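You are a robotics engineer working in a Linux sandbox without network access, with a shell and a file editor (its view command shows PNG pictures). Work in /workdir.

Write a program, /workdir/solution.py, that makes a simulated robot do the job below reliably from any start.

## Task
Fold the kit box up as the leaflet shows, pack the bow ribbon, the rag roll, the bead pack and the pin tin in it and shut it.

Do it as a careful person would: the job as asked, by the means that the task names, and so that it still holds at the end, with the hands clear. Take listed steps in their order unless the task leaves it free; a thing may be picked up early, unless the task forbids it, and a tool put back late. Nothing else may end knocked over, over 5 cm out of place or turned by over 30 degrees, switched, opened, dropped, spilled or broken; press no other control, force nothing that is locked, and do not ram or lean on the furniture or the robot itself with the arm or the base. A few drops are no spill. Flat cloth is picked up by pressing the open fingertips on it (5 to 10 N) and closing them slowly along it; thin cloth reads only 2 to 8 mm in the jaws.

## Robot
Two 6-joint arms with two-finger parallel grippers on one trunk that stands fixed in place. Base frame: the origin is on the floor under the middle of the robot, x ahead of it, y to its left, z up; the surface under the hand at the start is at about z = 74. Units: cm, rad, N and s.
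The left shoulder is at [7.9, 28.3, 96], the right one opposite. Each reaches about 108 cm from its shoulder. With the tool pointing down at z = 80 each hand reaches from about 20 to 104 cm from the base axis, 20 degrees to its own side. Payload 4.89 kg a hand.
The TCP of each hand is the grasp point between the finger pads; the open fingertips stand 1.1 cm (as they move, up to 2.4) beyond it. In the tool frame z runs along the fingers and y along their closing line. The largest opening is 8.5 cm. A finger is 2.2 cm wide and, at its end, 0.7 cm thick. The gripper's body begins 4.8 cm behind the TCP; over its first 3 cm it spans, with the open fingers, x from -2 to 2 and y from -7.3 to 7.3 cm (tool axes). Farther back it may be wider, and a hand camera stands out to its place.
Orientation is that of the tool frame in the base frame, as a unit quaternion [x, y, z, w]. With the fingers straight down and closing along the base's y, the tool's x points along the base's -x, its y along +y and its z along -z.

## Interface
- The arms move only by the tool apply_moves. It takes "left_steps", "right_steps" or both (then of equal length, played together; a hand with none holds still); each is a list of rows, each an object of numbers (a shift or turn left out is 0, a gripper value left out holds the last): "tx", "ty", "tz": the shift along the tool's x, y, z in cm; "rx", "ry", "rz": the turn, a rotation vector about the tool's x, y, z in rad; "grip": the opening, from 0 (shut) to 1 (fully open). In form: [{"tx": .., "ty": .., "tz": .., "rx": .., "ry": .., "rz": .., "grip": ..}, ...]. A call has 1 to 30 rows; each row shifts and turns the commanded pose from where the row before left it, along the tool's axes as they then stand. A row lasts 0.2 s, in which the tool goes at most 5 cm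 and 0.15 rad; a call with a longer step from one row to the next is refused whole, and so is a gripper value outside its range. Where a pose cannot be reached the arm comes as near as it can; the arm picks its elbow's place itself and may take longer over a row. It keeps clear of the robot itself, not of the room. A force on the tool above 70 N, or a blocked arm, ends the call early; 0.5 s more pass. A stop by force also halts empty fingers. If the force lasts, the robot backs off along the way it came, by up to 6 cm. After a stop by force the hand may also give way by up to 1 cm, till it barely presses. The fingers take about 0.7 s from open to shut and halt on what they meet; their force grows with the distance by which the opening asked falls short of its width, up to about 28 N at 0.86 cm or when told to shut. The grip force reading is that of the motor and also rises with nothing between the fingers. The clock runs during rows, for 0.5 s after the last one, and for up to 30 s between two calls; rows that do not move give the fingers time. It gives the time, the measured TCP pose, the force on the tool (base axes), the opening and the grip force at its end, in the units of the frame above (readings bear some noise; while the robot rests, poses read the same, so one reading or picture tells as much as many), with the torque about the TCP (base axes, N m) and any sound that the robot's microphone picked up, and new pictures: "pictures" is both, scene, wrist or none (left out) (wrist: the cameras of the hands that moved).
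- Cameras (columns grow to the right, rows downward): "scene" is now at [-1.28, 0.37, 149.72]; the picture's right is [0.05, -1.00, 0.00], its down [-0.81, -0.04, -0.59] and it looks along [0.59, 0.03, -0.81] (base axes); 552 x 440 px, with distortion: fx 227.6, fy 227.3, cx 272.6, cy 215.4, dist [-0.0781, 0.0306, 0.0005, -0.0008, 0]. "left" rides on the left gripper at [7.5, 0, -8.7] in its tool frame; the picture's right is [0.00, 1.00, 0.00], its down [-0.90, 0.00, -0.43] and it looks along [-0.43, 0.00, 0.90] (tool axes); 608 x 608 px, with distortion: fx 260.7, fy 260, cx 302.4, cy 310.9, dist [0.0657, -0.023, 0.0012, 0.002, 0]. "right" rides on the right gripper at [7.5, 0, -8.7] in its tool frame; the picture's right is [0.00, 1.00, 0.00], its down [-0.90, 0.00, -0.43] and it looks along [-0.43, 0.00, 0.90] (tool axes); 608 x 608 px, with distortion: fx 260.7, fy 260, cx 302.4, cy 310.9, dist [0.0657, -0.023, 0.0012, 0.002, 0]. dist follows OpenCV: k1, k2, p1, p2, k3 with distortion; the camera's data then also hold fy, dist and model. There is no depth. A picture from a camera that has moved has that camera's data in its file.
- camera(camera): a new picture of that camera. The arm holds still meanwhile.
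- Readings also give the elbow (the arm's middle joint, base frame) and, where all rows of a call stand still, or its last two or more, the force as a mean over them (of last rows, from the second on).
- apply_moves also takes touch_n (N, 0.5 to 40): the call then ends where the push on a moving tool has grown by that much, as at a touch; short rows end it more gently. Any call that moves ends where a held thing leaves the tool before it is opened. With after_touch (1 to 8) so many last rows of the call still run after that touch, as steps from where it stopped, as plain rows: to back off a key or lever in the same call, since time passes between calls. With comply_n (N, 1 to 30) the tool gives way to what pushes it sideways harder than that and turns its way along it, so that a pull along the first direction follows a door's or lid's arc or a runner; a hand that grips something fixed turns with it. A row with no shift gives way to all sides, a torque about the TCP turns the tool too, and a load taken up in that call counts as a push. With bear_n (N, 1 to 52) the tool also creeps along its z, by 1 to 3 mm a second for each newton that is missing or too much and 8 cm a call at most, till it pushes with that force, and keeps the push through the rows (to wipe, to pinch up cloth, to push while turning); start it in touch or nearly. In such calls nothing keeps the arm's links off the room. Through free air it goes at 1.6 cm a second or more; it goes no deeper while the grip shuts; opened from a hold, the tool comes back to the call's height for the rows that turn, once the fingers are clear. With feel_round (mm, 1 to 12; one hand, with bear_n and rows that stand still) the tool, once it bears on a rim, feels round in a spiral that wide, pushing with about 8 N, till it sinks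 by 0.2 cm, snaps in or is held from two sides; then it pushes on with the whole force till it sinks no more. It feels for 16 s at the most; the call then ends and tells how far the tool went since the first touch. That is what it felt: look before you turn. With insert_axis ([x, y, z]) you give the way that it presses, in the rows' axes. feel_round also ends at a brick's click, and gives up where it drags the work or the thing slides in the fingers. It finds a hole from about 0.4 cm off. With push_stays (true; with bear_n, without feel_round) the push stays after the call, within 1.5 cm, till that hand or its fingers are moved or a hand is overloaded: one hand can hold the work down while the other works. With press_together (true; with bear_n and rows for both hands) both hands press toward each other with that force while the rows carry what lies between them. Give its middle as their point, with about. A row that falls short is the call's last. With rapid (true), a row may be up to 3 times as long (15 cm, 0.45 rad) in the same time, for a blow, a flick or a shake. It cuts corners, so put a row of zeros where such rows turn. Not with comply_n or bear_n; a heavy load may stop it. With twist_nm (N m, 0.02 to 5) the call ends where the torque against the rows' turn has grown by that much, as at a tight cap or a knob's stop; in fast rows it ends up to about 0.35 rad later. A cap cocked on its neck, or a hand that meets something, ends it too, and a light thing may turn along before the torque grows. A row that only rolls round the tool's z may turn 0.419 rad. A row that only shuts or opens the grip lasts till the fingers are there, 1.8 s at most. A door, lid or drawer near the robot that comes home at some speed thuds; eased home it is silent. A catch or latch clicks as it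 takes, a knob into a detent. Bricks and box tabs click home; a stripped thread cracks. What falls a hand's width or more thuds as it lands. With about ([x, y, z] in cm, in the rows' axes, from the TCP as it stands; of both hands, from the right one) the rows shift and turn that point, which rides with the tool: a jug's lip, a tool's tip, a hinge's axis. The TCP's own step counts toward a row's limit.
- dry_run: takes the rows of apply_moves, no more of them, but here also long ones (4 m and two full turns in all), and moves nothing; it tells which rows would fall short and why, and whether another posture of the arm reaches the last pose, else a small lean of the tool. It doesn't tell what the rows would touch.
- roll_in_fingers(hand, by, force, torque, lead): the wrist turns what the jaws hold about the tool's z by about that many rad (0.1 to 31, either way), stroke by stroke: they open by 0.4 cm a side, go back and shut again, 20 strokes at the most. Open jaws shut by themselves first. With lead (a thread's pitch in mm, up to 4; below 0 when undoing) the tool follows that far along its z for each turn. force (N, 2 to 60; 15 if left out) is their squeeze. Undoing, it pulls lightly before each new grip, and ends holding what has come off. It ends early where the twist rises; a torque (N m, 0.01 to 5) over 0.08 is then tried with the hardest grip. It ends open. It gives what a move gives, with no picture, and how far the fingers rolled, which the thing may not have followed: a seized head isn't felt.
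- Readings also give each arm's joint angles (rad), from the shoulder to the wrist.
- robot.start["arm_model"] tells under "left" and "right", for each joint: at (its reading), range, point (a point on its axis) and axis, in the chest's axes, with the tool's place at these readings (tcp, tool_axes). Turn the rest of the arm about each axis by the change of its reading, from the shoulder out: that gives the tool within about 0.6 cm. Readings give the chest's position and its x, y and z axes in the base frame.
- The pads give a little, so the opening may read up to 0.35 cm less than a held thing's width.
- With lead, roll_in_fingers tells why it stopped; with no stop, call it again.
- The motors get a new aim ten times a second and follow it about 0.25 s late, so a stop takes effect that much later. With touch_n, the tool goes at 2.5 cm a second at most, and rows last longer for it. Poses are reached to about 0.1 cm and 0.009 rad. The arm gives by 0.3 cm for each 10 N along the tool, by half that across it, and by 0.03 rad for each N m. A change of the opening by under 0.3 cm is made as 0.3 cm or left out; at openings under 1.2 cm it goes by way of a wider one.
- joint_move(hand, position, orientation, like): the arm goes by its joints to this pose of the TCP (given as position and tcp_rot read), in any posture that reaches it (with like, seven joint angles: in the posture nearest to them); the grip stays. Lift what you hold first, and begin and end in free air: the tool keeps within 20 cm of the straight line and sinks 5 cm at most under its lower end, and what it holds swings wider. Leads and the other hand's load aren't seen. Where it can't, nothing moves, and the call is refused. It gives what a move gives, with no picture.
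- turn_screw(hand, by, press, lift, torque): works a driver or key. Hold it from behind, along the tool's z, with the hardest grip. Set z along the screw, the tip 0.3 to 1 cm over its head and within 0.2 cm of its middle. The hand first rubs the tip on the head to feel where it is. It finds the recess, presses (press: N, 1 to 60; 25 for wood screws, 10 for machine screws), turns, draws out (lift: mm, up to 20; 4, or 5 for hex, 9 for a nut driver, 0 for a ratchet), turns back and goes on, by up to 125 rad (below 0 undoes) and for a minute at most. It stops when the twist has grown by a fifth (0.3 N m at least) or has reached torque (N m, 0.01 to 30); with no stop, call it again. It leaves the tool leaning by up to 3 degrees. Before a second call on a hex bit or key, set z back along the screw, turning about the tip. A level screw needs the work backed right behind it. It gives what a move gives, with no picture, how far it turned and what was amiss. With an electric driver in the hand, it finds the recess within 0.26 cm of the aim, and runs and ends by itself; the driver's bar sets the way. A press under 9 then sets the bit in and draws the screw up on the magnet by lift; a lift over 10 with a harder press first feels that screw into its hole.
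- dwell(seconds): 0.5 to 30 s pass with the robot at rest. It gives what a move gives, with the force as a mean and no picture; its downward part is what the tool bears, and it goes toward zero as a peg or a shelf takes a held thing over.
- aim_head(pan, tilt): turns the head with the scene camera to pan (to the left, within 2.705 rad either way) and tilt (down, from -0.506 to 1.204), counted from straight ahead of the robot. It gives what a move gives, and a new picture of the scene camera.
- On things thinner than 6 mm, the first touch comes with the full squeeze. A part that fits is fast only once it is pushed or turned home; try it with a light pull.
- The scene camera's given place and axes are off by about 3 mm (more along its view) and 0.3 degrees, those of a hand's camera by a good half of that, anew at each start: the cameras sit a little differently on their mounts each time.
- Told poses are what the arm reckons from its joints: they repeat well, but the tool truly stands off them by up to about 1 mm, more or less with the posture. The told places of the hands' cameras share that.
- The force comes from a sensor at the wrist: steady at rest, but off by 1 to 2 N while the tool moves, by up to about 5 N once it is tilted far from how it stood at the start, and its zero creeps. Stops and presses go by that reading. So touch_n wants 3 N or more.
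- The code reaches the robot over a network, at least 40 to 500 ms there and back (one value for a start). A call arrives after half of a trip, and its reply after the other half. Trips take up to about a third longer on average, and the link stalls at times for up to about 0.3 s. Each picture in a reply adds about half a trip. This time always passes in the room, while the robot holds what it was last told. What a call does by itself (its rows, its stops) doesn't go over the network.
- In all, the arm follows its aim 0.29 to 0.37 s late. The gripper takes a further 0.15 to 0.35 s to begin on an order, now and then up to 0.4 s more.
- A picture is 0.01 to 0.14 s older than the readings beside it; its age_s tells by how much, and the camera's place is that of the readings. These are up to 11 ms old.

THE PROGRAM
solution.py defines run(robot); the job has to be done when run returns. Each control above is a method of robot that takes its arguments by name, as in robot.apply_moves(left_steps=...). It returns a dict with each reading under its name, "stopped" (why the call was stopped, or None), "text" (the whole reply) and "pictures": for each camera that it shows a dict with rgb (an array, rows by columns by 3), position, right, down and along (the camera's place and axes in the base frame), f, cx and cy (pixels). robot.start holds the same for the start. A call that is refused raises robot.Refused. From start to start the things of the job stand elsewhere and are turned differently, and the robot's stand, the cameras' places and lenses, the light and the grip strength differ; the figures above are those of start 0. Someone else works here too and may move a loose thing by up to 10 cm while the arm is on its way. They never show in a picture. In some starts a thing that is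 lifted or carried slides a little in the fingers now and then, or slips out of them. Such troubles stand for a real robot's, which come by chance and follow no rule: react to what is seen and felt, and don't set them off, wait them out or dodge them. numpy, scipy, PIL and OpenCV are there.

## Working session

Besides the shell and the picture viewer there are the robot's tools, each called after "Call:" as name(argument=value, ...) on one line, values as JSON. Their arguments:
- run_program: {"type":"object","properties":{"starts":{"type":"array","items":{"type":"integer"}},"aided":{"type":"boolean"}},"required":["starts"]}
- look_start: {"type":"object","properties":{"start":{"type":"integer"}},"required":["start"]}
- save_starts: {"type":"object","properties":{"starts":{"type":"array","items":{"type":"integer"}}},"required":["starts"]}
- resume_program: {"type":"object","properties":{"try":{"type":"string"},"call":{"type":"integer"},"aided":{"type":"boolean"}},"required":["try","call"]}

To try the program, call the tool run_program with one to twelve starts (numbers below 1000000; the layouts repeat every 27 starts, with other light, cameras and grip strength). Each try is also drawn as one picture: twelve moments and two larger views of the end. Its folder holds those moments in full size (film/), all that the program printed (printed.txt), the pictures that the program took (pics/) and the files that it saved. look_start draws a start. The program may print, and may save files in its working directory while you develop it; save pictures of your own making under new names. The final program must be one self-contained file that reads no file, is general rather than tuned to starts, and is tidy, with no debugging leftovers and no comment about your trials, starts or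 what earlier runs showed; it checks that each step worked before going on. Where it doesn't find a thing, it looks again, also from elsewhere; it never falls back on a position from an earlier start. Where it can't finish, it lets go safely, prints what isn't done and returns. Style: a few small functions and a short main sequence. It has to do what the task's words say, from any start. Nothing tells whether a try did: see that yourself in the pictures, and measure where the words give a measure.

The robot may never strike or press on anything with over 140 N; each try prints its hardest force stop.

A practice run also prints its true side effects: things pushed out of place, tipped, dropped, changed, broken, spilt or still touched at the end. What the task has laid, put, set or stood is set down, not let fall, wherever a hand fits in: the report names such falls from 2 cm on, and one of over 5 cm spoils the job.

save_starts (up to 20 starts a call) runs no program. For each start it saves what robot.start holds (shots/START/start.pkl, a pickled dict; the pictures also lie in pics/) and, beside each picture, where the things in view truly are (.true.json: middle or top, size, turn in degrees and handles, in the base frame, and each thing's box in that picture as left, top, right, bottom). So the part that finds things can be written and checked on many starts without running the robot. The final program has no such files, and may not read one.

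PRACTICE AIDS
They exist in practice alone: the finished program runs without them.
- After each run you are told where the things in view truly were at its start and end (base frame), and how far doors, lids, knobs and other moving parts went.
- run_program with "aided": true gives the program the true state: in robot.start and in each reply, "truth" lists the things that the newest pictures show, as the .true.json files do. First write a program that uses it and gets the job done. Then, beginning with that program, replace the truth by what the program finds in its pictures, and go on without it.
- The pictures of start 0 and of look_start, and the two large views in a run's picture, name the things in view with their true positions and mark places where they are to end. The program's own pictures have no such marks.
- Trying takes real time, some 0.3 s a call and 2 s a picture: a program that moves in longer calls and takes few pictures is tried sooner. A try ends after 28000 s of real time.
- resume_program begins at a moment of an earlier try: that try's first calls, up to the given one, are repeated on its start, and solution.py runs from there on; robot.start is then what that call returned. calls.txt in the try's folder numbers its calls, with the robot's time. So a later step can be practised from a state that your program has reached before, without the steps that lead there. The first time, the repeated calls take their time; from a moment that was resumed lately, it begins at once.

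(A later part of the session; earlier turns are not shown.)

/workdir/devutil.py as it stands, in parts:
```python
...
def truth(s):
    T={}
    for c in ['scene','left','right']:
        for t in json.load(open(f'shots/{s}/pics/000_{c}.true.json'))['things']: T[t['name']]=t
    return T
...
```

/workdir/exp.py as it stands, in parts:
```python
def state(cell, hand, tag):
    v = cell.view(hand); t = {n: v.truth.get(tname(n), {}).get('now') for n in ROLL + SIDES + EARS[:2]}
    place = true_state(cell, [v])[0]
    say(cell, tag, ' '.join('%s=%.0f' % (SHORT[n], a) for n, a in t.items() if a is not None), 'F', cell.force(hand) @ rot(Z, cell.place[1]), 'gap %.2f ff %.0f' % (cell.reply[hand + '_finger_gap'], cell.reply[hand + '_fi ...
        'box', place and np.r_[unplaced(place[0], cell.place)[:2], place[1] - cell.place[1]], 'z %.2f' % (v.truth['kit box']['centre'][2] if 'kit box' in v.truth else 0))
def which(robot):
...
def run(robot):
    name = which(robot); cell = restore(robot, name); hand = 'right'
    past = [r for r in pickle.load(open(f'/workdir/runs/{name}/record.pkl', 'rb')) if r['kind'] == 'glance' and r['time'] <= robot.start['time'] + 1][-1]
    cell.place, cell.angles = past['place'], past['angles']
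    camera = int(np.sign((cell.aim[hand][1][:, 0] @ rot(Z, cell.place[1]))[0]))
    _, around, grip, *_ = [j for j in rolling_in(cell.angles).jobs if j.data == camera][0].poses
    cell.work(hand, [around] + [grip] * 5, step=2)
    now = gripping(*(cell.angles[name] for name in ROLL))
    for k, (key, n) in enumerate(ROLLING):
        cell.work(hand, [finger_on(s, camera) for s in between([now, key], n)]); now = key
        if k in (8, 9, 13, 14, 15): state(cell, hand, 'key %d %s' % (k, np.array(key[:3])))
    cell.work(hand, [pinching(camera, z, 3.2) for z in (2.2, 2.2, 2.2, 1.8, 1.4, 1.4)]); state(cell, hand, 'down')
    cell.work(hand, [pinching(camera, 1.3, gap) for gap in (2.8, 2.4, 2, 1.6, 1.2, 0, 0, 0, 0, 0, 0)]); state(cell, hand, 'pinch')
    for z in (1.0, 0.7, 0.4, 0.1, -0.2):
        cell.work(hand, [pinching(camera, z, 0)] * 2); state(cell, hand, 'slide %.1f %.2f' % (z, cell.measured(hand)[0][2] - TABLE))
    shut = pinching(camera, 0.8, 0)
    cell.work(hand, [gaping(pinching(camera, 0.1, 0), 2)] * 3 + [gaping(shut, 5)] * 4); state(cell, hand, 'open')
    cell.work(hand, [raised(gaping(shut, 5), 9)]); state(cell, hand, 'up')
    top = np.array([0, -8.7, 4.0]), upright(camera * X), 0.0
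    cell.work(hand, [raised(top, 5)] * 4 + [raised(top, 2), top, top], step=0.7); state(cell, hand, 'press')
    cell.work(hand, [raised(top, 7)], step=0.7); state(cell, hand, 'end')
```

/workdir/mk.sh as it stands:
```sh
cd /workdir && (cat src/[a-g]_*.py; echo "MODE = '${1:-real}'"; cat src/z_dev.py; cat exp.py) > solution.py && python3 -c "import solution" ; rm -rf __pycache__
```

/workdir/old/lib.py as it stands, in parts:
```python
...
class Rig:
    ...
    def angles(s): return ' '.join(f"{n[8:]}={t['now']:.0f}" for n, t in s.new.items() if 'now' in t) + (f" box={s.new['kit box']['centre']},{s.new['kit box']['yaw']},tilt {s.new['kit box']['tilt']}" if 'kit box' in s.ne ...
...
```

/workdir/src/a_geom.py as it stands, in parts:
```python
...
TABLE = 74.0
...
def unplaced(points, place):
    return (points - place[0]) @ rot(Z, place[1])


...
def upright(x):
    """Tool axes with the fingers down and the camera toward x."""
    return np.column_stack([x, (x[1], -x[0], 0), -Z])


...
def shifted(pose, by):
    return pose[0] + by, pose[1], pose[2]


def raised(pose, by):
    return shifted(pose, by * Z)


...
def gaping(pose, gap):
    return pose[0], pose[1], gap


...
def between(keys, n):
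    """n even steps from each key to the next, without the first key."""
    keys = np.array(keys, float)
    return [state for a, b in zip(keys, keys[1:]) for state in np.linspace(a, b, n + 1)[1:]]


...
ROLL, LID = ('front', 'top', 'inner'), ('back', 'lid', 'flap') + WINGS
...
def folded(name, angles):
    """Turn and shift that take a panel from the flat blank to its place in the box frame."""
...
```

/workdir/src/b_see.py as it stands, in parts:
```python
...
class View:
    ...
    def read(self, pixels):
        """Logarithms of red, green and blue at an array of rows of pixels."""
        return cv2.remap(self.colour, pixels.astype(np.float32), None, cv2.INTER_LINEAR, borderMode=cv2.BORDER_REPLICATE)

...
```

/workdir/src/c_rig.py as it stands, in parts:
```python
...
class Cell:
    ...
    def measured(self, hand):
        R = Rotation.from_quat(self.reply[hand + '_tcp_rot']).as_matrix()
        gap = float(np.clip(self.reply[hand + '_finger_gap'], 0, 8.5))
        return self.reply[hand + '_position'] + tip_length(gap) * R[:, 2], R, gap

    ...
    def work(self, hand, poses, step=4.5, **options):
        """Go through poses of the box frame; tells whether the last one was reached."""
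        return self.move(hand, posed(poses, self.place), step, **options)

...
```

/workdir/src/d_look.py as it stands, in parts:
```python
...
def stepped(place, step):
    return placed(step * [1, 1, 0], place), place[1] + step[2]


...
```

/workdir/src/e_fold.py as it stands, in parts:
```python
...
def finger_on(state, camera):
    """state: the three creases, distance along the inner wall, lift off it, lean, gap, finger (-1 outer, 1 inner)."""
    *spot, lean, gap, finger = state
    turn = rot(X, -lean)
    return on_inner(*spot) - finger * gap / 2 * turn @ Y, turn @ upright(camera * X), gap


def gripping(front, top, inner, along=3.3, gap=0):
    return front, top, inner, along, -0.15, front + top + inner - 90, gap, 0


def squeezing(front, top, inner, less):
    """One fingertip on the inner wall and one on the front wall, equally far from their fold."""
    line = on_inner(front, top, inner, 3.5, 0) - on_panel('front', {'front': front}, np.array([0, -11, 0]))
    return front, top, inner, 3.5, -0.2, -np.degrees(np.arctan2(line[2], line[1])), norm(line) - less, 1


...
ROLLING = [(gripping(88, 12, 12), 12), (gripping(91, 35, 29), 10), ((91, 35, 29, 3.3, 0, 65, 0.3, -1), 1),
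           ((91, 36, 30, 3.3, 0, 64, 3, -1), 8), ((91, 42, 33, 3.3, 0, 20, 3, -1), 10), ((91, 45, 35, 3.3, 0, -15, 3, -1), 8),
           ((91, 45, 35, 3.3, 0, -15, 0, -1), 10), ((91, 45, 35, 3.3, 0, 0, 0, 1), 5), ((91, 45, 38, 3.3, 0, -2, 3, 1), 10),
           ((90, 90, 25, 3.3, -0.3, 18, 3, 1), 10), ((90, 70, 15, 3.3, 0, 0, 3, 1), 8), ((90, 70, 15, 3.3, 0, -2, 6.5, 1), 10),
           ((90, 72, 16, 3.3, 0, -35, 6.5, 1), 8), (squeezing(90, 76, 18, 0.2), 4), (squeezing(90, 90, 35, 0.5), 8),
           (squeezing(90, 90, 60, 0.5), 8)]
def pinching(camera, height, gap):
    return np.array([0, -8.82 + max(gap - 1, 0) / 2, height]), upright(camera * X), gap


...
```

```bash
cd /workdir && for s in 31 36 52; do echo == $s; grep -n -A14 -m1 "roll_in" runs/088_start$s/log.txt | cut -c1-190; done; for s in 30 33 34 43 45 46 47 48 49; do echo == $s; grep -A4 -m1 "roll_in" runs/088_start$s/log.txt | cut -c1-160; done
```

```text
== 31
45:[912] roll_in right room 2.5 cost 0.0
46-[1002]        fr=30 to=24 in=24 lbe=93 moved -0.2 4.6 0.4 s 0.37 0.66 || fr:30/26 to:24/48 in:24/4
47-[1023] tip_over right room 2.5 cost 0.0
48-[1075]        fr=52 moved -0.4 -0.1 -0.2 s 0.66 || to:25/47 in:25/4
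49-      failed: there is no room for the hands ['bring', 'approach', 'approach']
50-[1075] END persist ['there is no room for the hands'] fr=52 to=25 in=25 ls=85 lfe=90 lbe=93 rs=88 rfe=93 rbe=90 cpu 81
51-[1114]         moved -0.0 -0.0 0.1 s 0.64 || to:25/47 in:25/4
52-      failed: there is no room for the hands ['bring', 'approach', 'approach']
53-[1114] END persist ['there is no room for the hands'] fr=53 to=25 in=25 ls=85 lfe=90 lbe=93 rs=89 rfe=93 rbe=88 cpu 103
54-[1152]         moved -0.0 -0.0 -0.0 s 0.65 || to:24/47 in:25/4
55-      failed: there is no room for the hands ['bring', 'approach', 'approach']
56-[1152] END run ['there is no room for the hands'] fr=53 to=24 in=25 ls=85 lfe=91 lbe=93 rs=89 rfe=93 rbe=88 cpu 125
== 36
43:[955] roll_in right room 2.5 cost 0.0
44-[1023]        fr=51 to=47 in=48 lfe=90 rbe=90 moved -0.7 -1.2 -0.5 s 0.68 || to:47/32 in:48/63 rfe:92/88
45-[1031] roll_in right room 2.5 cost 0.0
46-[1076]    ! force right roll_in 1277 [13.8  6.3 64.2] gap 4.0
47-[1077]    ! right roll_in 1279 stopped in row 3 (right hand): the force on the tool passed its limit at 81 N (the readings are from after the stop); the commanded pose is now the measured
48-[1097]        fr=45 to=50 in=52 rfe=84 moved -0.1 8.6 0.8 s 0.31 0.70 || to:50/41 in:52/63 lfe:90/86
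49-[1116] roll_in right room 2.5 cost 0.0
50-[1158]    ! force right roll_in 1277 [ 8.   4.5 44.2] gap 4.2
51-[1160]    ! force right roll_in 1277 [14.5  4.6 62.9] gap 4.0
52-[1162]    ! right roll_in 1279 stopped in row 3 (right hand): the force on the tool passed its limit at 80 N (the readings are from after the stop); the commanded pose is now the measured
53-[1182]        fr=45 to=52 in=53 rfe=90 rbe=87 moved -0.6 8.3 1.9 s 0.32 0.68 || to:52/41 in:53/63 rbe:87/91
54-      failed: the inner wall does not lock ['roll_in', 'persist', 'run']
55-[1182] END persist ['the inner wall does not lock'] fr=45 to=52 in=53 ls=87 lfe=90 lbe=90 rs=89 rfe=90 rbe=87 cpu 119
56-[1212]        rbe=90 moved -0.1 0.0 -0.1 s 0.69 || to:51/41 in:53/63
57-[1219] roll_in right room 2.5 cost 0.0
== 52
46:[839] roll_in right room 2.5 cost 0.0
47-[910]        fr=90 to=89 in=91 ls=88 lfe=90 moved -0.0 0.1 0.1 s 0.74 || to:89/70 in:91/109
48-[925] fold_up right room 2.5 cost 0.0
49-[949]        lw=10 moved 0.5 -0.2 -0.8 s 0.68 || in:90/63 ls:90/85 OFF [-0.   0.4 -0.1]
50-[954] fold_up right room 2.5 cost 0.0
51-[978]        lw=17 moved 0.6 -0.1 -0.7 s 0.68 || in:90/63 ls:90/85 OFF [-0.   0.4 -0.1]
52-[983] fold_up right room 2.5 cost 0.0
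53-[1007]        lw=22 moved 0.6 -0.1 -1.1 s 0.68 || in:90/63 ls:90/85 OFF [-0.   0.4 -0.1]
54-[1012] fold_up right room 2.1 cost 0.0
55-[1036]        lw=24 moved 0.7 -0.2 -1.2 s 0.69 || in:90/63 ls:90/85 OFF [-0.1  0.3 -0.1]
56-[1042] fold_up right room 1.3 cost 0.0
57-[1068]        lw=78 moved -0.1 0.1 0.1 s 0.67 || in:90/63 ls:90/85 OFF [-0.   0.4  0.1]
58-[1073] fold_up right room 1.4 cost 0.0
59-[1095]        lw=92 rbe=92 moved 0.9 -0.6 -5.8 s 0.69 || in:90/63 ls:90/85 OFF [-0.1  0.5  0. ]
60-[1095] slide [-4. -4. 12.]
== 30
[920] roll_in right room 2.5 cost 0.0
[980]    ! right roll_in 1287 heard: click, click [-0.2  0.6  0. ]
[989]        fr=88 to=90 in=91 rs=90 moved 0.1 0.1 -0.0 s 0.74 
[989] slide [ 2. -2. -6.]
[1018]         moved -0.0 -0.1 0.3 s 0.75 
== 33
[1025] roll_in right room 2.5 cost 0.0
[1091]    ! right roll_in 1287 heard: click, click [-0.7 -0.1 -0.3]
[1102]        fr=89 to=90 in=90 ls=90 lfe=90 rs=89 moved -0.2 0.0 0.2 s 0.76 
[1113] fold_up right room 2.3 cost 0.0
[1149]        lw=10 moved 1.2 -0.3 -0.3 s 0.71 
== 34
[934] roll_in right room 2.5 cost 0.0
[991]    ! right roll_in 1287 heard: click, click [-0.   0.6 -0.7]
[1001]        fr=89 to=93 in=95 ls=89 lfe=87 moved 0.0 -0.0 0.0 s 0.76 || in:95/89
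[1012] fold_up right room 2.5 cost 0.0
[1033]        lw=12 moved 0.4 -0.1 -0.4 s 0.75 
== 43
[1188] roll_in right room 2.5 cost 0.0
[1255]    ! right roll_in 1287 heard: click, click [ 0.1 -1.1 -1.3]
[1265]        fr=89 to=90 in=90 lfe=90 lbe=93 rs=90 rfe=90 moved 0.0 0.0 0.1 s 0.75 
[1277] fold_up right room 2.2 cost 0.0
[1313]        lw=10 rbe=75 moved 1.0 -0.1 -0.5 s 0.72 || rbe:75/91
== 45
[996] roll_in right room 2.5 cost 0.0
[1052]    ! right roll_in 1287 heard: click, click [ 0.6  0.3 -0.3]
[1061]        fr=89 to=94 in=94 ls=90 lfe=90 moved 0.0 0.0 0.3 s 0.71 || in:94/89
[1072] fold_up right room 2.5 cost 0.0
[1098]        lw=9 rbe=75 moved 0.6 -0.1 -0.3 s 0.72 || rbe:75/91
== 46
[940] roll_in right room 2.1 cost 0.0
[1001]    ! right roll_in 1287 heard: click, click [ 0.1 -0.7 -0.8]
[1010]        fr=88 to=89 in=92 rfe=90 rbe=90 moved -0.0 0.0 -0.2 s 0.75 
[1019] fold_up right room 0.4 cost 0.8
[1039]        lw=11 moved 0.5 -0.3 -0.7 s 0.65 
== 47
[1145] roll_in right room 2.5 cost 0.0
[1203]    ! right roll_in 1287 heard: click, click [-1.5 -0.1 -0.4]
[1213]        fr=89 to=90 in=89 lfe=90 rs=89 rfe=90 moved -0.2 0.0 0.1 s 0.80 
[1224] fold_up right room 1.4 cost 0.0
[1246]        lw=10 moved 0.6 -0.1 -0.6 s 0.76 
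== 48
[843] roll_in right room 2.4 cost 0.0
[908]    ! right roll_in 1287 heard: click, click [0.5 0.3 0.2]
[917]        fr=89 to=94 in=94 rs=89 rfe=81 rbe=93 moved 0.1 0.0 0.1 s 0.72 || in:94/88 rfe:81/90
[929] fold_up right room 2.5 cost 0.0
[956]        lw=12 moved 0.6 -0.1 -0.3 s 0.75 
== 49
[1104] roll_in right room 2.5 cost 0.0
[1161]    ! right roll_in 1287 heard: click, click [ 0.5  1.4 -0.6]
[1170]        fr=89 to=90 in=90 lfe=90 rs=90 rfe=90 moved -0.0 0.0 0.1 s 0.79 
[1170] slide [ 2. -2. -6.]
[1197]         moved -0.1 -0.1 0.1 s 0.79 
```

```bash
cd /workdir && python3 - <<'E'
s=open('exp.py').read()
i=s.index("    cell.work(hand, [around] + [grip] * 5, step=2)")
s=s[:i]+'''    cell.work(hand, [around] + [grip] * 5, step=2)
    now = gripping(*(cell.angles[name] for name in ROLL))
    keys = ROLLING[:9] + [((94, 86, 25, 3.3, -0.3, 18, 3, 1), 10), ((94, 86, 58, 3.3, -0.3, 51, 3, 1), 10), ((92, 70, 32, 3.3, 0, 25, 3, 1), 10), ((92, 70, 32, 3.3, 0, 20, 6.5, 1), 10),
           ((90, 72, 32, 3.3, 0, -25, 6.5, 1), 8), (squeezing(90, 76, 35, 0.2), 4), (squeezing(90, 85, 48, 0.5), 8), (squeezing(90, 90, 60, 0.5), 8)]
    for k, (key, n) in enumerate(keys):
        cell.work(hand, [finger_on(s, camera) for s in between([now, key], n)]); now = key
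        if k >= 8: state(cell, hand, 'key %d %s' % (k, np.array(key[:3])))
    cell.work(hand, [pinching(camera, z, 3.2) for z in (2.2, 2.2, 2.2, 1.5, 1.1, 1.1)]); state(cell, hand, 'down')
    cell.work(hand, [pinching(camera, 1.0, gap) for gap in (2.8, 2.4, 2, 1.6, 1.2, 0, 0, 0, 0, 0, 0)]); state(cell, hand, 'pinch')
    for z in (0.1, -0.2, -0.5, -0.7):
        cell.work(hand, [pinching(camera, z, 0)] * 2, step=0.3); state(cell, hand, 'slide %.1f %.2f' % (z, cell.measured(hand)[0][2] - TABLE))
    shut = pinching(camera, 0.8, 0)
    cell.work(hand, [shut] + [gaping(shut, 5)] * 4); state(cell, hand, 'open')
    cell.work(hand, [raised(gaping(shut, 5), 9)]); state(cell, hand, 'up')
    top = np.array([0, -8.7, 4.0]), upright(camera * X), 0.0
    cell.work(hand, [raised(top, 5)] * 4 + [raised(top, 2), top, top], step=0.7); state(cell, hand, 'press')
    cell.work(hand, [raised(top, 7)], step=0.7); state(cell, hand, 'end')
'''
open('exp.py','w').write(s)
E
sh mk.sh real
```

```text
(no output)
```

Call:
resume_program(try="088_start31", call=255, aided=true)

```text
start 31: the program ran to its end; ended at 979 s after 48 calls; force stops 0; side effects: none; picture: runs/093_start31/film.png
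truly, at the start (base frame, cm): kit box middle [40.0, -56.5, 74.1], turned 175.0 degrees; bow ribbon middle [67.8, -13.4, 76.1], turned 114.0 degrees; kit box inside top [40.0, -56.6, 74.3], turned 175.0 degrees; rag roll middle [60.0, -16.8, 76.2], turned 114.0 degrees; bead pack middle [52.5, -20.1, 76.1], turned 114.0 degrees; pin tin middle [44.8, -23.4, 76.0], turned 114.0 degrees; kit box left side middle [52.8, -57.6, 74.1], turned to 0.0 degrees (shut 90.0, open 0.0); kit box left front ear middle [53.8, -45.9, 74.1], turned to -0.0 degrees (shut 90.0, open 0.0); kit box front wall middle [41.1, -44.7, 74.1], turned to -0.0 degrees (shut 90.0, open 0.0); goods board middle [56.3, -18.4, 74.4], turned 114.0 degrees; kit box left back ear middle [51.7, -69.3, 74.1], turned to 0.0 degrees (shut 90.0, open 0.0); kit box back wall middle [38.9, -68.2, 74.1], turned to -0.0 degrees (shut 90.0, open 0.0); kit box wall top middle [41.3, -41.7, 74.1], turned to -0.0 degrees (shut 90.0, open 0.0); kit box inner wall middle [41.6, -38.8, 74.1], turned to -0.0 degrees (shut 90.0, open 0.0); kit box right side middle [27.2, -55.3, 74.1], turned to 0.0 degrees (shut 90.0, open 0.0); kit box right front ear middle [28.3, -43.6, 74.1], turned to -0.0 degrees (shut 90.0, open 0.0)
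truly, at the end (base frame, cm): kit box middle [48.8, -64.9, 74.1], turned 169.0 degrees; bow ribbon middle [67.8, -13.4, 76.1], turned 114.0 degrees; kit box inside top [48.7, -65.1, 74.3], turned 169.0 degrees; rag roll middle [60.0, -16.8, 76.2], turned 114.0 degrees; bead pack middle [52.5, -20.1, 76.1], turned 114.0 degrees; pin tin middle [44.8, -23.4, 76.0], turned 114.0 degrees; kit box inner wall middle [51.4, -51.4, 79.6], turned to 22.1 degrees (shut 90.0, open 0.0); kit box front wall middle [51.0, -53.5, 75.2], turned to 24.1 degrees (shut 90.0, open 0.0); kit box left front ear middle [57.7, -57.6, 77.0], turned to 88.5 degrees (shut 90.0, open 0.0); kit box right front ear middle [43.3, -54.8, 76.9], turned to 88.9 degrees (shut 90.0, open 0.0); kit box right side middle [38.7, -62.9, 76.8], turned to 88.0 degrees (shut 90.0, open 0.0); kit box left side middle [58.9, -66.9, 76.8], turned to 86.6 degrees (shut 90.0, open 0.0); kit box left back ear middle [54.3, -74.9, 77.0], turned to 92.2 degrees (shut 90.0, open 0.0); kit box right back ear middle [39.9, -72.2, 76.9], turned to 88.4 degrees (shut 90.0, open 0.0); kit box back wall middle [46.5, -76.5, 74.1], turned to 0.0 degrees (shut 90.0, open 0.0); box leaflet middle [81.4, -57.3, 87.3], turned -85.0 degrees
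truly, parts that move: kit box left side turns from 90 (shut) to 0 (open) degrees: 0 at the start, 0 to 91 on the way, 86.6 at the end; kit box left front ear turns from 90 (shut) to 0 (open) degrees: -0 at the start, -0 to 92.9 on the way, 88.5 at the end; kit box front wall turns from 90 (shut) to 0 (open) degrees: -0 at the start, -0.1 to 90.6 on the way, 24.1 at the end; kit box left back ear turns from 90 (shut) to 0 (open) degrees: 0 at the start, 0 to 92.8 on the way, 92.2 at the end; kit box back wall turns from 90 (shut) to 0 (open) degrees: -0 at the start, -1.9 to 0.3 on the way, 0 at the end; kit box wall top turns from 90 (shut) to 0 (open) degrees: -0 at the start, -0 to 96.9 on the way, 52.6 at the end; kit box inner wall turns from 90 (shut) to 0 (open) degrees: -0 at the start, -0 to 47.2 on the way, 22.1 at the end; kit box right side turns from 90 (shut) to 0 (open) degrees: 0 at the start, 0 to 91 on the way, 88 at the end
```

```bash
cd /workdir && cat runs/093_start31/log.txt | cut -c1-200
```

```text
[938] key 8 [91 45 38] fr=83 to=71 in=13 ls=86 rs=88 lfe=93 rfe=93 F [0.8 1.3 2.5] gap 3.00 ff 0 box [0.1 0.8 0.4] z 74.10
[941] key 9 [94 86 25] fr=86 to=91 in=22 ls=91 rs=91 lfe=93 rfe=93 F [ 3.9  3.1 14.4] gap 3.04 ff 3 box [0.1 0.8 0.3] z 74.10
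[944] key 10 [94 86 58] fr=88 to=97 in=47 ls=91 rs=91 lfe=90 rfe=90 F [ 0.8  3.9 10.3] gap 3.04 ff 4 box [0.1 0.3 0.5] z 74.20
[947] key 11 [92 70 32] fr=81 to=79 in=31 ls=88 rs=88 lfe=89 rfe=89 F [ 0.1  0.3 -0.5] gap 2.96 ff 0 box [0.1 0.2 0.5] z 74.10
[950] key 12 [92 70 32] fr=79 to=76 in=32 ls=88 rs=88 lfe=89 rfe=89 F [ 1.   1.6 -0.2] gap 6.47 ff 0 box [ 0.  -0.4  0.4] z 74.10
[952] key 13 [90 72 32] fr=43 to=53 in=22 ls=87 rs=88 lfe=88 rfe=89 F [-0.8  0.7 -0.1] gap 6.47 ff 0 box [0.  1.5 0.1] z 74.20
[954] key 14 [90 76 35] fr=40 to=50 in=23 ls=87 rs=88 lfe=88 rfe=89 F [-0.7 -0.8  1.8] gap 4.76 ff 4 box [0.  3.3 0.2] z 74.20
[957] key 15 [90 85 48] fr=35 to=47 in=20 ls=87 rs=88 lfe=88 rfe=89 F [ 0.1  0.7 -0.3] gap 3.20 ff 1 box [0.  4.4 0.1] z 74.20
[959] key 16 [90 90 60] fr=31 to=50 in=20 ls=87 rs=88 lfe=88 rfe=89 F [-0.5  1.1  0.4] gap 2.31 ff 0 box [0.  4.8 0.1] z 74.20
[961] down fr=34 to=58 in=22 ls=87 rs=88 lfe=88 rfe=89 F [1.3 1.3 3.5] gap 3.24 ff 1 box [0.  4.8 0.1] z 74.20
[964] pinch fr=40 to=54 in=14 ls=87 rs=88 lfe=88 rfe=89 F [ 0.4  7.8 16.2] gap 2.08 ff 39 box [-0.   3.8 -0.4] z 74.20
[966] slide 0.1 1.75 fr=40 to=54 in=14 ls=87 rs=88 lfe=88 rfe=89 F [ 3.5  1.8 36.8] gap 2.08 ff 39 box [-0.   3.7 -0.4] z 74.30
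[968]    ! force right run 1738 [ 6.8 -2.4 45.6] gap 2.1
[968] slide -0.2 1.73 fr=40 to=54 in=14 ls=87 rs=88 lfe=88 rfe=89 F [ 6.8 -2.4 45.6] gap 2.08 ff 39 box [-0.   3.7 -0.3] z 74.40
[969]    ! force right run 1738 [ 7.9 -3.3 52.8] gap 2.1
[969] slide -0.5 1.66 fr=39 to=55 in=14 ls=87 rs=88 lfe=88 rfe=89 F [ 7.9 -3.3 52.8] gap 2.08 ff 39 box [-0.1  3.7 -0.4] z 74.50
[970]    ! force right run 1738 [ 7.8 -5.5 56.3] gap 2.1
[970] slide -0.7 1.62 fr=38 to=56 in=14 ls=87 rs=88 lfe=88 rfe=89 F [ 7.8 -5.5 56.3] gap 2.12 ff 40 box [-0.1  3.7 -0.4] z 74.50
[972] open fr=21 to=52 in=19 ls=87 rs=88 lfe=88 rfe=89 F [0.8 1.  0.2] gap 4.97 ff 0 box [-0.   4.3 -0.1] z 74.20
[973] up fr=36 to=50 in=19 ls=87 rs=88 lfe=88 rfe=89 F [ 0.5  0.3 -1.3] gap 4.97 ff 0 box [ 0.   4.3 -0.1] z 74.20
[976] press fr=-0 to=83 in=39 ls=87 rs=88 lfe=88 rfe=89 F [ 1.3  5.7 14.2] gap 0.00 ff 31 box [-0.   4.3 -0.2] z 74.20
[979] end fr=24 to=53 in=22 ls=87 rs=88 lfe=88 rfe=89 F [ 1.2  0.4 -0.8] gap 0.00 ff 31 box [ 0.   4.6 -0.1] z 74.10
```

```bash
cd /workdir && ls runs/088_start31; sed -n 252,285p runs/088_start31/calls.txt | cut -c1-220; cat rec.py | head -40
```

```text
calls.txt
film
film.png
log.txt
pics
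printed.txt
record.pkl
solution.py
252 900.3 s camera
253 905.8 s apply_moves
254 905.8 s camera
255 911.9 s apply_moves
256 911.9 s camera
257 915.4 s apply_moves
258 918.5 s apply_moves
259 921.3 s apply_moves
260 922.9 s apply_moves
261 925.2 s apply_moves
262 928.0 s apply_moves
263 930.3 s apply_moves
264 933.1 s apply_moves
265 935.6 s apply_moves
266 938.4 s apply_moves
267 941.1 s apply_moves
268 943.5 s apply_moves
269 946.2 s apply_moves
270 948.6 s apply_moves
271 950.1 s apply_moves
272 953.1 s apply_moves
273 956.2 s apply_moves
274 960.5 s apply_moves
275 963.7 s apply_moves
276 966.8 s apply_moves
277 970.0 s apply_moves
278 973.3 s apply_moves
279 976.5 s apply_moves
280 979.6 s apply_moves
281 982.9 s apply_moves
282 986.1 s apply_moves
283 988.0 s apply_moves
284 993.4 s apply_moves
285 996.9 s apply_moves
import glob,json,pickle,os,time,sys
import numpy as np, cv2
src=''.join(open(f).read() for f in sorted(glob.glob('src/[a-f]_*.py')))
exec(compile(src,'all','exec'))
np.set_printoptions(precision=2, suppress=True, linewidth=200)
SHORT = {n: ''.join(w[0] for w in n.split()) if ' ' in n else n[:2] for n in PANELS}
RUNS=sorted(glob.glob('runs/080_start*')+glob.glob('runs/081_start*'))
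class C: pass
def blank_cell():
    c=C(); c.mounts={k:np.zeros(6) for k in ('scene','left','right')}; c.trust=np.eye(12)/0.18**2; c.angles=dict.fromkeys(PANELS,0.0); return c
def records(run):
    R=pickle.load(open(run+'/record.pkl','rb')); J=[(f,json.load(open(f))) for f in sorted(glob.glob(run+'/pics/*.json'))]; k=0
    for r in R:
        r['files']=[]
        for name,lens,arms,truth in r['views']:
            c=[i for i,(f,j) in enumerate(J) if f.endswith(name+'.json') and abs(np.array(j['position'])-lens['position']).max()<0.011 and abs(j['age_s']-lens['age_s'])<0.0011]
            i=min(c,key=lambda i:abs(i-k-1)); k=i; r['files'].append(J[i][0][:-5]+'.png')
    return R
def views_of(r,cell):
    out=[]
    for (name,lens,arms,truth),f in zip(r['views'],r['files']):
        v=View(name,{**lens,'rgb':cv2.imread(f)[:,:,::-1]},arms,cell.mounts[name]); v.truth=truth; v.file=f; out.append(v)
    return out
def draw(views,place,angles,path='m1.png',scale=2,size=620,cols=2):
    ims=[]
    for v in views:
        im=cv2.resize(np.ascontiguousarray(v.lens['rgb'][:,:,::-1]),None,fx=scale,fy=scale,interpolation=cv2.INTER_CUBIC); px=np.array([[304,304.]])
        for _,P,W,o in sighted([v],place,angles,PANELS):
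            w,m=nearest(*edges(v,P,W,4)[:2],1.5); px=v.project(P)
            for p,k in zip((px+0.5)*scale-0.5,w): cv2.circle(im,tuple(np.int32(p*8)),8,(0,255,0) if k>0.45 else (0,0,255),-1,cv2.LINE_AA,3)
        lo,hi=px.min(0)*scale-20,px.max(0)*scale+20; s=int(min((hi-lo).max(),608*scale)); c=np.clip((lo+hi)/2-s/2,0,608*scale-s).astype(int)
        im=cv2.resize(im[c[1]:c[1]+s,c[0]:c[0]+s],(size,size),interpolation=cv2.INTER_AREA); cv2.putText(im,v.file[-22:-4],(5,15),0,0.5,(0,255,255),1); ims.append(im)
    while len(ims)%cols: ims.append(0*ims[0])
    im=np.vstack([np.hstack(ims[i:i+cols]) for i in range(0,len(ims),cols)])
    if path: cv2.imwrite(path,im)
    return im
```

```bash
cd /workdir && python3 - <<'E'
s=open('exp.py').read()
s=s.replace("""'z %.2f' % (v.truth['kit box']['centre'][2] if 'kit box' in v.truth else 0))""","""where(cell, hand, place, t))
def where(cell, hand, place, t):
    if not place or None in [t[n] for n in ROLL]: return ''
    tip, R, gap = cell.measured(hand); R0, t0 = folded('inner', t)
    f = sorted([unplaced(tip + s * gap / 2 * R[:, 1], place) for s in (1, -1)], key=lambda p: p[1])
    return ' '.join('(%.1f %.1f)' % (-15.14 - q[1], -q[2]) for q in [(p - t0) @ R0 for p in f])""")
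i=s.index("    keys = ROLLING[:9]")
j=s.index("    cell.work(hand, [pinching(camera, z, 3.2)")
s=s[:i]+'''    keys = [(k + (0,), n) for k, n in ROLLING[:6]] + [((91, 45, 35, 3.3, 0, -15, 0, -1, 0.4), 10), ((91, 45, 35, 3.3, 0, 0, 0, 1, 0.6), 5), ((91, 45, 38, 3.3, 0, -2, 3, 1, 1.0), 10),
           ((90, 90, 25, 3.3, -0.3, 18, 3, 1, 1.8), 10), ((90, 70, 15, 3.3, 0, 8, 3, 1, 2.0), 8), ((90, 70, 15, 3.3, 0, 3, 6.5, 1, 2.6), 14),
           ((90, 72, 16, 3.3, 0, -35, 6.5, 1, 3.0), 8), (squeezing(90, 76, 18, 0.2) + (3.0,), 4), (squeezing(90, 90, 35, 0.5) + (3.0,), 8), (squeezing(90, 90, 60, 0.5) + (3.0,), 8)]
    now += (0,)
    for k, (key, n) in enumerate(keys):
        cell.work(hand, [shifted(finger_on(s[:-1], camera), s[-1] * Y) for s in between([now, key], n)]); now = key
        if k >= 4: state(cell, hand, 'key %d %s' % (k, np.array(key[:3])))
    cell.place = stepped(cell.place, 3.0 * Y)
'''+s[j:]
open('exp.py','w').write(s)
E
sh mk.sh real
```

```text
(no output)
```

Call:
resume_program(try="088_start31", call=255, aided=true)

```text
start 31: the program ran to its end; ended at 979 s after 50 calls; force stops 0; side effects: none; picture: runs/094_start31/film.png
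truly, at the start (base frame, cm): kit box middle [40.0, -56.5, 74.1], turned 175.0 degrees; bow ribbon middle [67.8, -13.4, 76.1], turned 114.0 degrees; kit box inside top [40.0, -56.6, 74.3], turned 175.0 degrees; rag roll middle [60.0, -16.8, 76.2], turned 114.0 degrees; bead pack middle [52.5, -20.1, 76.1], turned 114.0 degrees; pin tin middle [44.8, -23.4, 76.0], turned 114.0 degrees; kit box left side middle [52.8, -57.6, 74.1], turned to 0.0 degrees (shut 90.0, open 0.0); kit box left front ear middle [53.8, -45.9, 74.1], turned to -0.0 degrees (shut 90.0, open 0.0); kit box front wall middle [41.1, -44.7, 74.1], turned to -0.0 degrees (shut 90.0, open 0.0); goods board middle [56.3, -18.4, 74.4], turned 114.0 degrees; kit box left back ear middle [51.7, -69.3, 74.1], turned to 0.0 degrees (shut 90.0, open 0.0); kit box back wall middle [38.9, -68.2, 74.1], turned to -0.0 degrees (shut 90.0, open 0.0); kit box wall top middle [41.3, -41.7, 74.1], turned to -0.0 degrees (shut 90.0, open 0.0); kit box inner wall middle [41.6, -38.8, 74.1], turned to -0.0 degrees (shut 90.0, open 0.0); kit box right side middle [27.2, -55.3, 74.1], turned to 0.0 degrees (shut 90.0, open 0.0); kit box right front ear middle [28.3, -43.6, 74.1], turned to -0.0 degrees (shut 90.0, open 0.0)
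truly, at the end (base frame, cm): kit box middle [49.0, -63.2, 74.2], turned 169.0 degrees; bow ribbon middle [67.8, -13.4, 76.1], turned 114.0 degrees; kit box inside top [48.9, -63.4, 74.3], turned 169.0 degrees; rag roll middle [60.0, -16.8, 76.2], turned 114.0 degrees; bead pack middle [52.5, -20.1, 76.1], turned 114.0 degrees; pin tin middle [44.8, -23.4, 76.0], turned 114.0 degrees; kit box wall top middle [50.6, -54.5, 79.4], turned to 91.5 degrees (shut 90.0, open 0.0); kit box inner wall middle [50.6, -54.9, 76.8], turned to 87.7 degrees (shut 90.0, open 0.0); kit box front wall middle [50.7, -54.2, 76.8], turned to 89.5 degrees (shut 90.0, open 0.0); kit box right front ear middle [43.5, -53.2, 76.8], turned to 89.6 degrees (shut 90.0, open 0.0); kit box left side middle [59.0, -65.1, 76.8], turned to 89.4 degrees (shut 90.0, open 0.0); kit box right side middle [39.0, -61.3, 76.8], turned to 89.4 degrees (shut 90.0, open 0.0); kit box left back ear middle [54.4, -73.1, 76.8], turned to 92.0 degrees (shut 90.0, open 0.0); kit box right back ear middle [40.2, -70.6, 76.8], turned to 88.2 degrees (shut 90.0, open 0.0); kit box back wall middle [46.7, -74.8, 74.2], turned to -0.1 degrees (shut 90.0, open 0.0); box leaflet middle [81.4, -57.3, 87.3], turned -85.0 degrees
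truly, parts that move: kit box left side turns from 90 (shut) to 0 (open) degrees: 0 at the start, 0 to 90.4 on the way, 89.4 at the end; kit box left front ear turns from 90 (shut) to 0 (open) degrees: -0 at the start, -0 to 94.2 on the way, 89.6 at the end; kit box front wall turns from 90 (shut) to 0 (open) degrees: -0 at the start, -0 to 90.6 on the way, 89.5 at the end; kit box left back ear turns from 90 (shut) to 0 (open) degrees: 0 at the start, 0 to 92.8 on the way, 92 at the end; kit box back wall turns from 90 (shut) to 0 (open) degrees: -0 at the start, -0.5 to 0.4 on the way, -0.1 at the end; kit box wall top turns from 90 (shut) to 0 (open) degrees: -0 at the start, -0 to 91.6 on the way, 91.5 at the end; kit box inner wall turns from 90 (shut) to 0 (open) degrees: -0 at the start, -0.2 to 109.5 on the way, 87.7 at the end; kit box right side turns from 90 (shut) to 0 (open) degrees: 0 at the start, 0 to 90.5 on the way, 89.4 at the end
```

```bash
cd /workdir && cat runs/094_start31/log.txt | cut -c1-200
```

```text
[928] key 4 [91 42 33] fr=91 to=49 in=15 ls=86 rs=88 lfe=92 rfe=93 F [1.6 0.2 2.6] gap 3.04 ff 1 box [0.1 0.5 0.2] (2.9 -0.1) (5.1 -2.3)
[930] key 5 [91 45 35] fr=91 to=53 in=15 ls=86 rs=88 lfe=93 rfe=93 F [0.6 0.4 3.5] gap 3.00 ff 0 box [0.1 0.6 0.1] (2.8 -0.1) (5.8 -0.4)
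[933] key 6 [91 45 35] fr=87 to=62 in=15 ls=86 rs=88 lfe=93 rfe=93 F [-0.1  1.2  3. ] gap 0.00 ff 32 box [ 0.1  0.8 -0. ] (3.4 -0.1) (3.4 -0.1)
[935] key 7 [91 45 35] fr=90 to=61 in=14 ls=86 rs=88 lfe=93 rfe=93 F [1.  1.1 2.3] gap 0.00 ff 34 box [ 0.1  0.8 -0. ] (3.1 0.0) (3.1 0.0)
[938] key 8 [91 45 38] fr=89 to=64 in=14 ls=86 rs=88 lfe=93 rfe=93 F [-0.1  1.4  2.4] gap 3.00 ff 1 box [0.1 1.4 0.2] (0.1 0.6) (3.0 0.0)
[941] key 9 [90 90 25] fr=91 to=92 in=15 ls=90 rs=90 lfe=94 rfe=93 F [ 0.1 -2.2 10.7] gap 3.08 ff 4 box [0.1 1.4 0.2] (0.3 -0.1) (3.4 -0.1)
[943] key 10 [90 70 15] fr=90 to=74 in=11 ls=87 rs=88 lfe=93 rfe=93 F [0.3 0.5 0.2] gap 3.00 ff 0 box [0.1 1.5 0.2] (0.9 0.8) (3.8 0.1)
[947] key 11 [90 70 15] fr=83 to=80 in=11 ls=87 rs=88 lfe=92 rfe=93 F [0.1 0.9 0.9] gap 6.57 ff 0 box [0.1 2.2 0.1] (-2.1 1.0) (4.4 0.0)
[949] key 12 [90 72 16] fr=83 to=80 in=11 ls=87 rs=88 lfe=92 rfe=93 F [-0.1  0.2  1.8] gap 6.57 ff 1 box [0.1 2.3 0.1] (-1.1 -3.3) (4.6 -0.1)
[951] key 13 [90 76 18] fr=81 to=86 in=13 ls=88 rs=88 lfe=91 rfe=93 F [ 0.3 -0.7  4.8] gap 5.43 ff 2 box [ 0.1  3.2 -0.1] (-0.2 -3.6) (4.0 -0.1)
[956] key 14 [90 90 35] fr=86 to=79 in=57 ls=90 rs=90 lfe=89 rfe=89 F [-1.2  1.3  3.6] gap 3.60 ff 2 box [ 0.1  3.7 -0. ] (1.8 -3.3) (3.4 -0.1)
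[958] key 15 [90 90 60] fr=89 to=89 in=69 ls=90 rs=90 lfe=90 rfe=90 F [-0.4  1.7  1.9] gap 2.16 ff 3 box [0.1 3.4 0.1] (2.9 -2.2) (3.4 -0.1)
[960] down fr=88 to=88 in=65 ls=89 rs=89 lfe=90 rfe=90 F [0.2 1.1 2.2] gap 3.20 ff 2 box [ 0.1 -0.   0.2] (3.5 -2.9) (5.0 -0.1)
[963] pinch fr=90 to=71 in=110 ls=89 rs=89 lfe=90 rfe=90 F [-0.9  1.   1. ] gap 0.92 ff 30 box [ 0.1 -0.   0. ] (4.7 -0.9) (4.7 0.0)
[965] slide 0.1 0.99 fr=90 to=72 in=108 ls=89 rs=89 lfe=90 rfe=90 F [ 4.5 -0.1 25.2] gap 0.92 ff 31 box [ 0.1 -0.   0.1] (4.7 -0.9) (4.7 0.0)
[966] slide -0.2 0.91 fr=90 to=78 in=102 ls=89 rs=89 lfe=90 rfe=90 F [ 5.8 -0.6 32.4] gap 0.92 ff 31 box [ 0.1 -0.   0.1] (4.7 -0.9) (4.7 0.0)
[968]    ! right run 1746 heard: click, click [ 6.4 -0.9 34.1]
[968] slide -0.5 0.74 fr=90 to=80 in=100 ls=89 rs=89 lfe=90 rfe=90 F [ 6.4 -0.9 34.1] gap 0.92 ff 31 box [ 0.1 -0.   0.2] (4.8 -0.9) (4.8 0.0)
[969] slide -0.7 0.54 fr=90 to=81 in=100 ls=89 rs=89 lfe=90 rfe=90 F [ 6.8 -1.1 33.9] gap 0.92 ff 31 box [ 0.1 -0.   0.2] (5.0 -0.9) (5.0 0.0)
[971] open fr=90 to=80 in=99 ls=89 rs=89 lfe=90 rfe=90 F [ 0.8  0.7 -1.6] gap 5.01 ff 0 box [ 0.2 -0.1  0.1] (4.8 -3.0) (4.9 2.0)
[972] up fr=90 to=80 in=99 ls=89 rs=89 lfe=90 rfe=90 F [ 0.2  0.9 -1. ] gap 5.01 ff 0 box [ 0.2 -0.1  0.1] (-4.2 -2.8) (-4.0 2.2)
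[976] press fr=90 to=91 in=88 ls=89 rs=89 lfe=90 rfe=90 F [ 9.5  0.8 39.1] gap 0.00 ff 32 box [ 0.2 -0.1  0.1] (-0.0 -0.2) (-0.0 -0.2)
[978] end fr=90 to=92 in=88 ls=89 rs=89 lfe=90 rfe=90 F [-0.2  0.7 -1.6] gap 0.00 ff 26 box [ 0.2 -0.1  0.1] (-5.5 -0.1) (-5.5 -0.1)
```

```bash
cd /workdir && python3 - <<'E'
s=open('exp.py').read()
i=s.index("    keys = [(k + (0,), n)")
j=s.index("    now += (0,)")
s=s[:i]+'''    keys = [(k + (0,), n) for k, n in ROLLING[:6]] + [((91, 45, 35, 3.3, 0, -15, 0, -1, 0.3), 10), ((91, 45, 35, 3.3, 0, 0, 0, 1, 0.4), 5), 
           ((91, 50, 34, 3.3, 0, 5, 6.5, 1, 0.6), 24),
           ((91, 60, 28, 3.3, 0, -35, 6.5, 1, 0.6), 10), (squeezing(90, 68, 22, 0.2) + (1.0,), 6), (squeezing(90, 90, 35, 0.5) + (1.0,), 8), (squeezing(90, 90, 60, 0.5) + (1.0,), 8)]
'''+s[j:]
s=s.replace("3.0 * Y", "1.0 * Y")
open('exp.py','w').write(s)
E
sh mk.sh real
```

```text
(no output)
```

Call:
resume_program(try="088_start31", call=255, aided=true)

```text
start 31: the program ran to its end; ended at 974 s after 46 calls; force stops 0; side effects: none; picture: runs/095_start31/film.png
truly, at the start (base frame, cm): kit box middle [40.0, -56.5, 74.1], turned 175.0 degrees; bow ribbon middle [67.8, -13.4, 76.1], turned 114.0 degrees; kit box inside top [40.0, -56.6, 74.3], turned 175.0 degrees; rag roll middle [60.0, -16.8, 76.2], turned 114.0 degrees; bead pack middle [52.5, -20.1, 76.1], turned 114.0 degrees; pin tin middle [44.8, -23.4, 76.0], turned 114.0 degrees; kit box left side middle [52.8, -57.6, 74.1], turned to 0.0 degrees (shut 90.0, open 0.0); kit box left front ear middle [53.8, -45.9, 74.1], turned to -0.0 degrees (shut 90.0, open 0.0); kit box front wall middle [41.1, -44.7, 74.1], turned to -0.0 degrees (shut 90.0, open 0.0); goods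 board middle [56.3, -18.4, 74.4], turned 114.0 degrees; kit box left back ear middle [51.7, -69.3, 74.1], turned to 0.0 degrees (shut 90.0, open 0.0); kit box back wall middle [38.9, -68.2, 74.1], turned to -0.0 degrees (shut 90.0, open 0.0); kit box wall top middle [41.3, -41.7, 74.1], turned to -0.0 degrees (shut 90.0, open 0.0); kit box inner wall middle [41.6, -38.8, 74.1], turned to -0.0 degrees (shut 90.0, open 0.0); kit box right side middle [27.2, -55.3, 74.1], turned to 0.0 degrees (shut 90.0, open 0.0); kit box right front ear middle [28.3, -43.6, 74.1], turned to -0.0 degrees (shut 90.0, open 0.0)
truly, at the end (base frame, cm): kit box middle [49.4, -61.3, 74.2], turned 169.0 degrees; bow ribbon middle [67.8, -13.4, 76.1], turned 114.0 degrees; kit box inside top [49.4, -61.5, 74.3], turned 169.0 degrees; rag roll middle [60.0, -16.8, 76.2], turned 114.0 degrees; bead pack middle [52.5, -20.1, 76.1], turned 114.0 degrees; pin tin middle [44.8, -23.4, 76.0], turned 114.0 degrees; kit box wall top middle [51.1, -52.6, 79.4], turned to 92.9 degrees (shut 90.0, open 0.0); kit box inner wall middle [51.0, -53.0, 76.8], turned to 86.3 degrees (shut 90.0, open 0.0); kit box front wall middle [51.1, -52.3, 76.8], turned to 89.5 degrees (shut 90.0, open 0.0); kit box right front ear middle [44.0, -51.3, 76.8], turned to 89.6 degrees (shut 90.0, open 0.0); kit box left side middle [59.4, -63.2, 76.8], turned to 89.6 degrees (shut 90.0, open 0.0); kit box right side middle [39.4, -59.4, 76.8], turned to 89.6 degrees (shut 90.0, open 0.0); kit box left back ear middle [54.9, -71.2, 76.8], turned to 92.0 degrees (shut 90.0, open 0.0); kit box right back ear middle [40.6, -68.7, 76.8], turned to 88.2 degrees (shut 90.0, open 0.0); kit box back wall middle [47.2, -72.9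, 74.2], turned to -0.1 degrees (shut 90.0, open 0.0); box leaflet middle [81.4, -57.3, 87.3], turned -85.0 degrees
truly, parts that move: kit box left side turns from 90 (shut) to 0 (open) degrees: 0 at the start, 0 to 90.2 on the way, 89.6 at the end; kit box left front ear turns from 90 (shut) to 0 (open) degrees: -0 at the start, -0 to 95.6 on the way, 89.6 at the end; kit box front wall turns from 90 (shut) to 0 (open) degrees: -0 at the start, -0 to 90.6 on the way, 89.5 at the end; kit box left back ear turns from 90 (shut) to 0 (open) degrees: 0 at the start, 0 to 92.8 on the way, 92 at the end; kit box back wall turns from 90 (shut) to 0 (open) degrees: -0 at the start, -0.5 to 0.3 on the way, -0.1 at the end; kit box wall top turns from 90 (shut) to 0 (open) degrees: -0 at the start, -0 to 97.4 on the way, 92.9 at the end; kit box inner wall turns from 90 (shut) to 0 (open) degrees: -0 at the start, -0 to 108.5 on the way, 86.3 at the end; kit box right side turns from 90 (shut) to 0 (open) degrees: 0 at the start, 0 to 90.2 on the way, 89.6 at the end
```

```bash
cd /workdir && cat runs/095_start31/log.txt | cut -c1-200
```

```text
[928] key 4 [91 42 33] fr=91 to=49 in=15 ls=86 rs=88 lfe=92 rfe=93 F [-0.5  0.4  2.8] gap 3.04 ff 1 box [0.1 0.5 0.3] (2.9 -0.2) (5.1 -2.3)
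[930] key 5 [91 45 35] fr=91 to=54 in=14 ls=86 rs=88 lfe=93 rfe=93 F [ 1.  -0.2  4. ] gap 3.00 ff 0 box [0.1 0.6 0.3] (2.8 -0.1) (5.8 -0.4)
[934] key 6 [91 45 35] fr=85 to=65 in=14 ls=86 rs=88 lfe=93 rfe=93 F [-0.4  1.7  3.2] gap 0.00 ff 32 box [0.  0.8 0.3] (3.3 -0.1) (3.3 -0.1)
[936] key 7 [91 45 35] fr=87 to=65 in=14 ls=86 rs=88 lfe=93 rfe=93 F [-0.3  0.6  2.5] gap 0.00 ff 25 box [0.  0.8 0.3] (3.2 0.0) (3.2 0.0)
[942] key 8 [91 50 34] fr=88 to=68 in=13 ls=86 rs=88 lfe=93 rfe=93 F [1.3 0.7 1.9] gap 6.57 ff 1 box [0.1 1.  0.3] (-3.2 1.7) (3.1 0.1)
[945] key 9 [91 60 28] fr=89 to=70 in=13 ls=86 rs=88 lfe=92 rfe=93 F [-1.2  1.5  3.9] gap 6.60 ff 2 box [0.1 1.  0.3] (-2.8 -3.1) (3.1 -0.1)
[947] key 10 [90 68 22] fr=91 to=74 in=13 ls=87 rs=88 lfe=96 rfe=93 F [ 0.5 -0.7  3.6] gap 5.56 ff 1 box [0.1 1.2 0.3] (-1.1 -3.7) (3.2 -0.1)
[951] key 11 [90 90 35] fr=88 to=97 in=30 ls=90 rs=90 lfe=90 rfe=90 F [-0.   1.2  7. ] gap 3.56 ff 3 box [0.1 1.4 0.2] (1.3 -3.1) (3.2 -0.1)
[954] key 12 [90 90 60] fr=89 to=97 in=57 ls=90 rs=90 lfe=90 rfe=90 F [0.7 0.9 4. ] gap 2.27 ff 3 box [0.1 1.3 0.2] (2.6 -2.3) (3.3 -0.1)
[956] down fr=89 to=97 in=54 ls=90 rs=90 lfe=90 rfe=90 F [0.6 0.8 3.3] gap 3.24 ff 2 box [ 0.1 -0.   0.2] (3.2 -2.9) (4.9 -0.1)
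[959] pinch fr=90 to=72 in=108 ls=88 rs=89 lfe=90 rfe=90 F [-1.1  2.2  2.7] gap 0.92 ff 33 box [ 0.1 -0.   0.2] (4.6 -0.9) (4.6 0.0)
[961] slide 0.1 1.06 fr=90 to=74 in=106 ls=88 rs=89 lfe=90 rfe=90 F [ 6.4  0.7 27.5] gap 0.92 ff 34 box [ 0.1 -0.   0.2] (4.6 -0.9) (4.6 0.0)
[962] slide -0.2 1.01 fr=90 to=78 in=102 ls=89 rs=89 lfe=90 rfe=90 F [ 4.7  1.  33.8] gap 0.92 ff 34 box [ 0.1 -0.1  0.1] (4.6 -0.9) (4.6 0.0)
[963]    ! right run 1746 heard: click, click [ 5.2  0.8 37.5]
[963] slide -0.5 0.84 fr=90 to=81 in=99 ls=89 rs=89 lfe=90 rfe=90 F [ 5.2  0.8 37.5] gap 0.92 ff 33 box [ 0.1 -0.1  0.1] (4.7 -0.9) (4.7 0.0)
[964] slide -0.7 0.68 fr=90 to=83 in=97 ls=89 rs=89 lfe=90 rfe=90 F [ 5.1  0.1 37.6] gap 0.92 ff 33 box [ 0.1 -0.1  0.1] (4.9 -0.9) (4.9 0.0)
[966] open fr=90 to=83 in=96 ls=89 rs=89 lfe=90 rfe=90 F [ 0.2  0.4 -0.6] gap 5.01 ff 0 box [ 0.1 -0.1  0.2] (4.8 -3.0) (4.9 2.0)
[968] up fr=90 to=83 in=96 ls=89 rs=89 lfe=90 rfe=90 F [ 0.4  0.2 -1.7] gap 5.01 ff 0 box [ 0.1 -0.1  0.3] (-4.2 -2.7) (-4.0 2.3)
[971] press fr=90 to=92 in=87 ls=90 rs=90 lfe=90 rfe=90 F [ 9.9  0.4 38.5] gap 0.00 ff 32 box [ 0.1 -0.1  0.3] (-0.1 -0.3) (-0.1 -0.3)
[974] end fr=90 to=93 in=86 ls=90 rs=90 lfe=90 rfe=90 F [ 0.1  0.4 -1.8] gap 0.00 ff 30 box [ 0.1 -0.1  0.3] (-5.5 -0.1) (-5.5 -0.1)
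```

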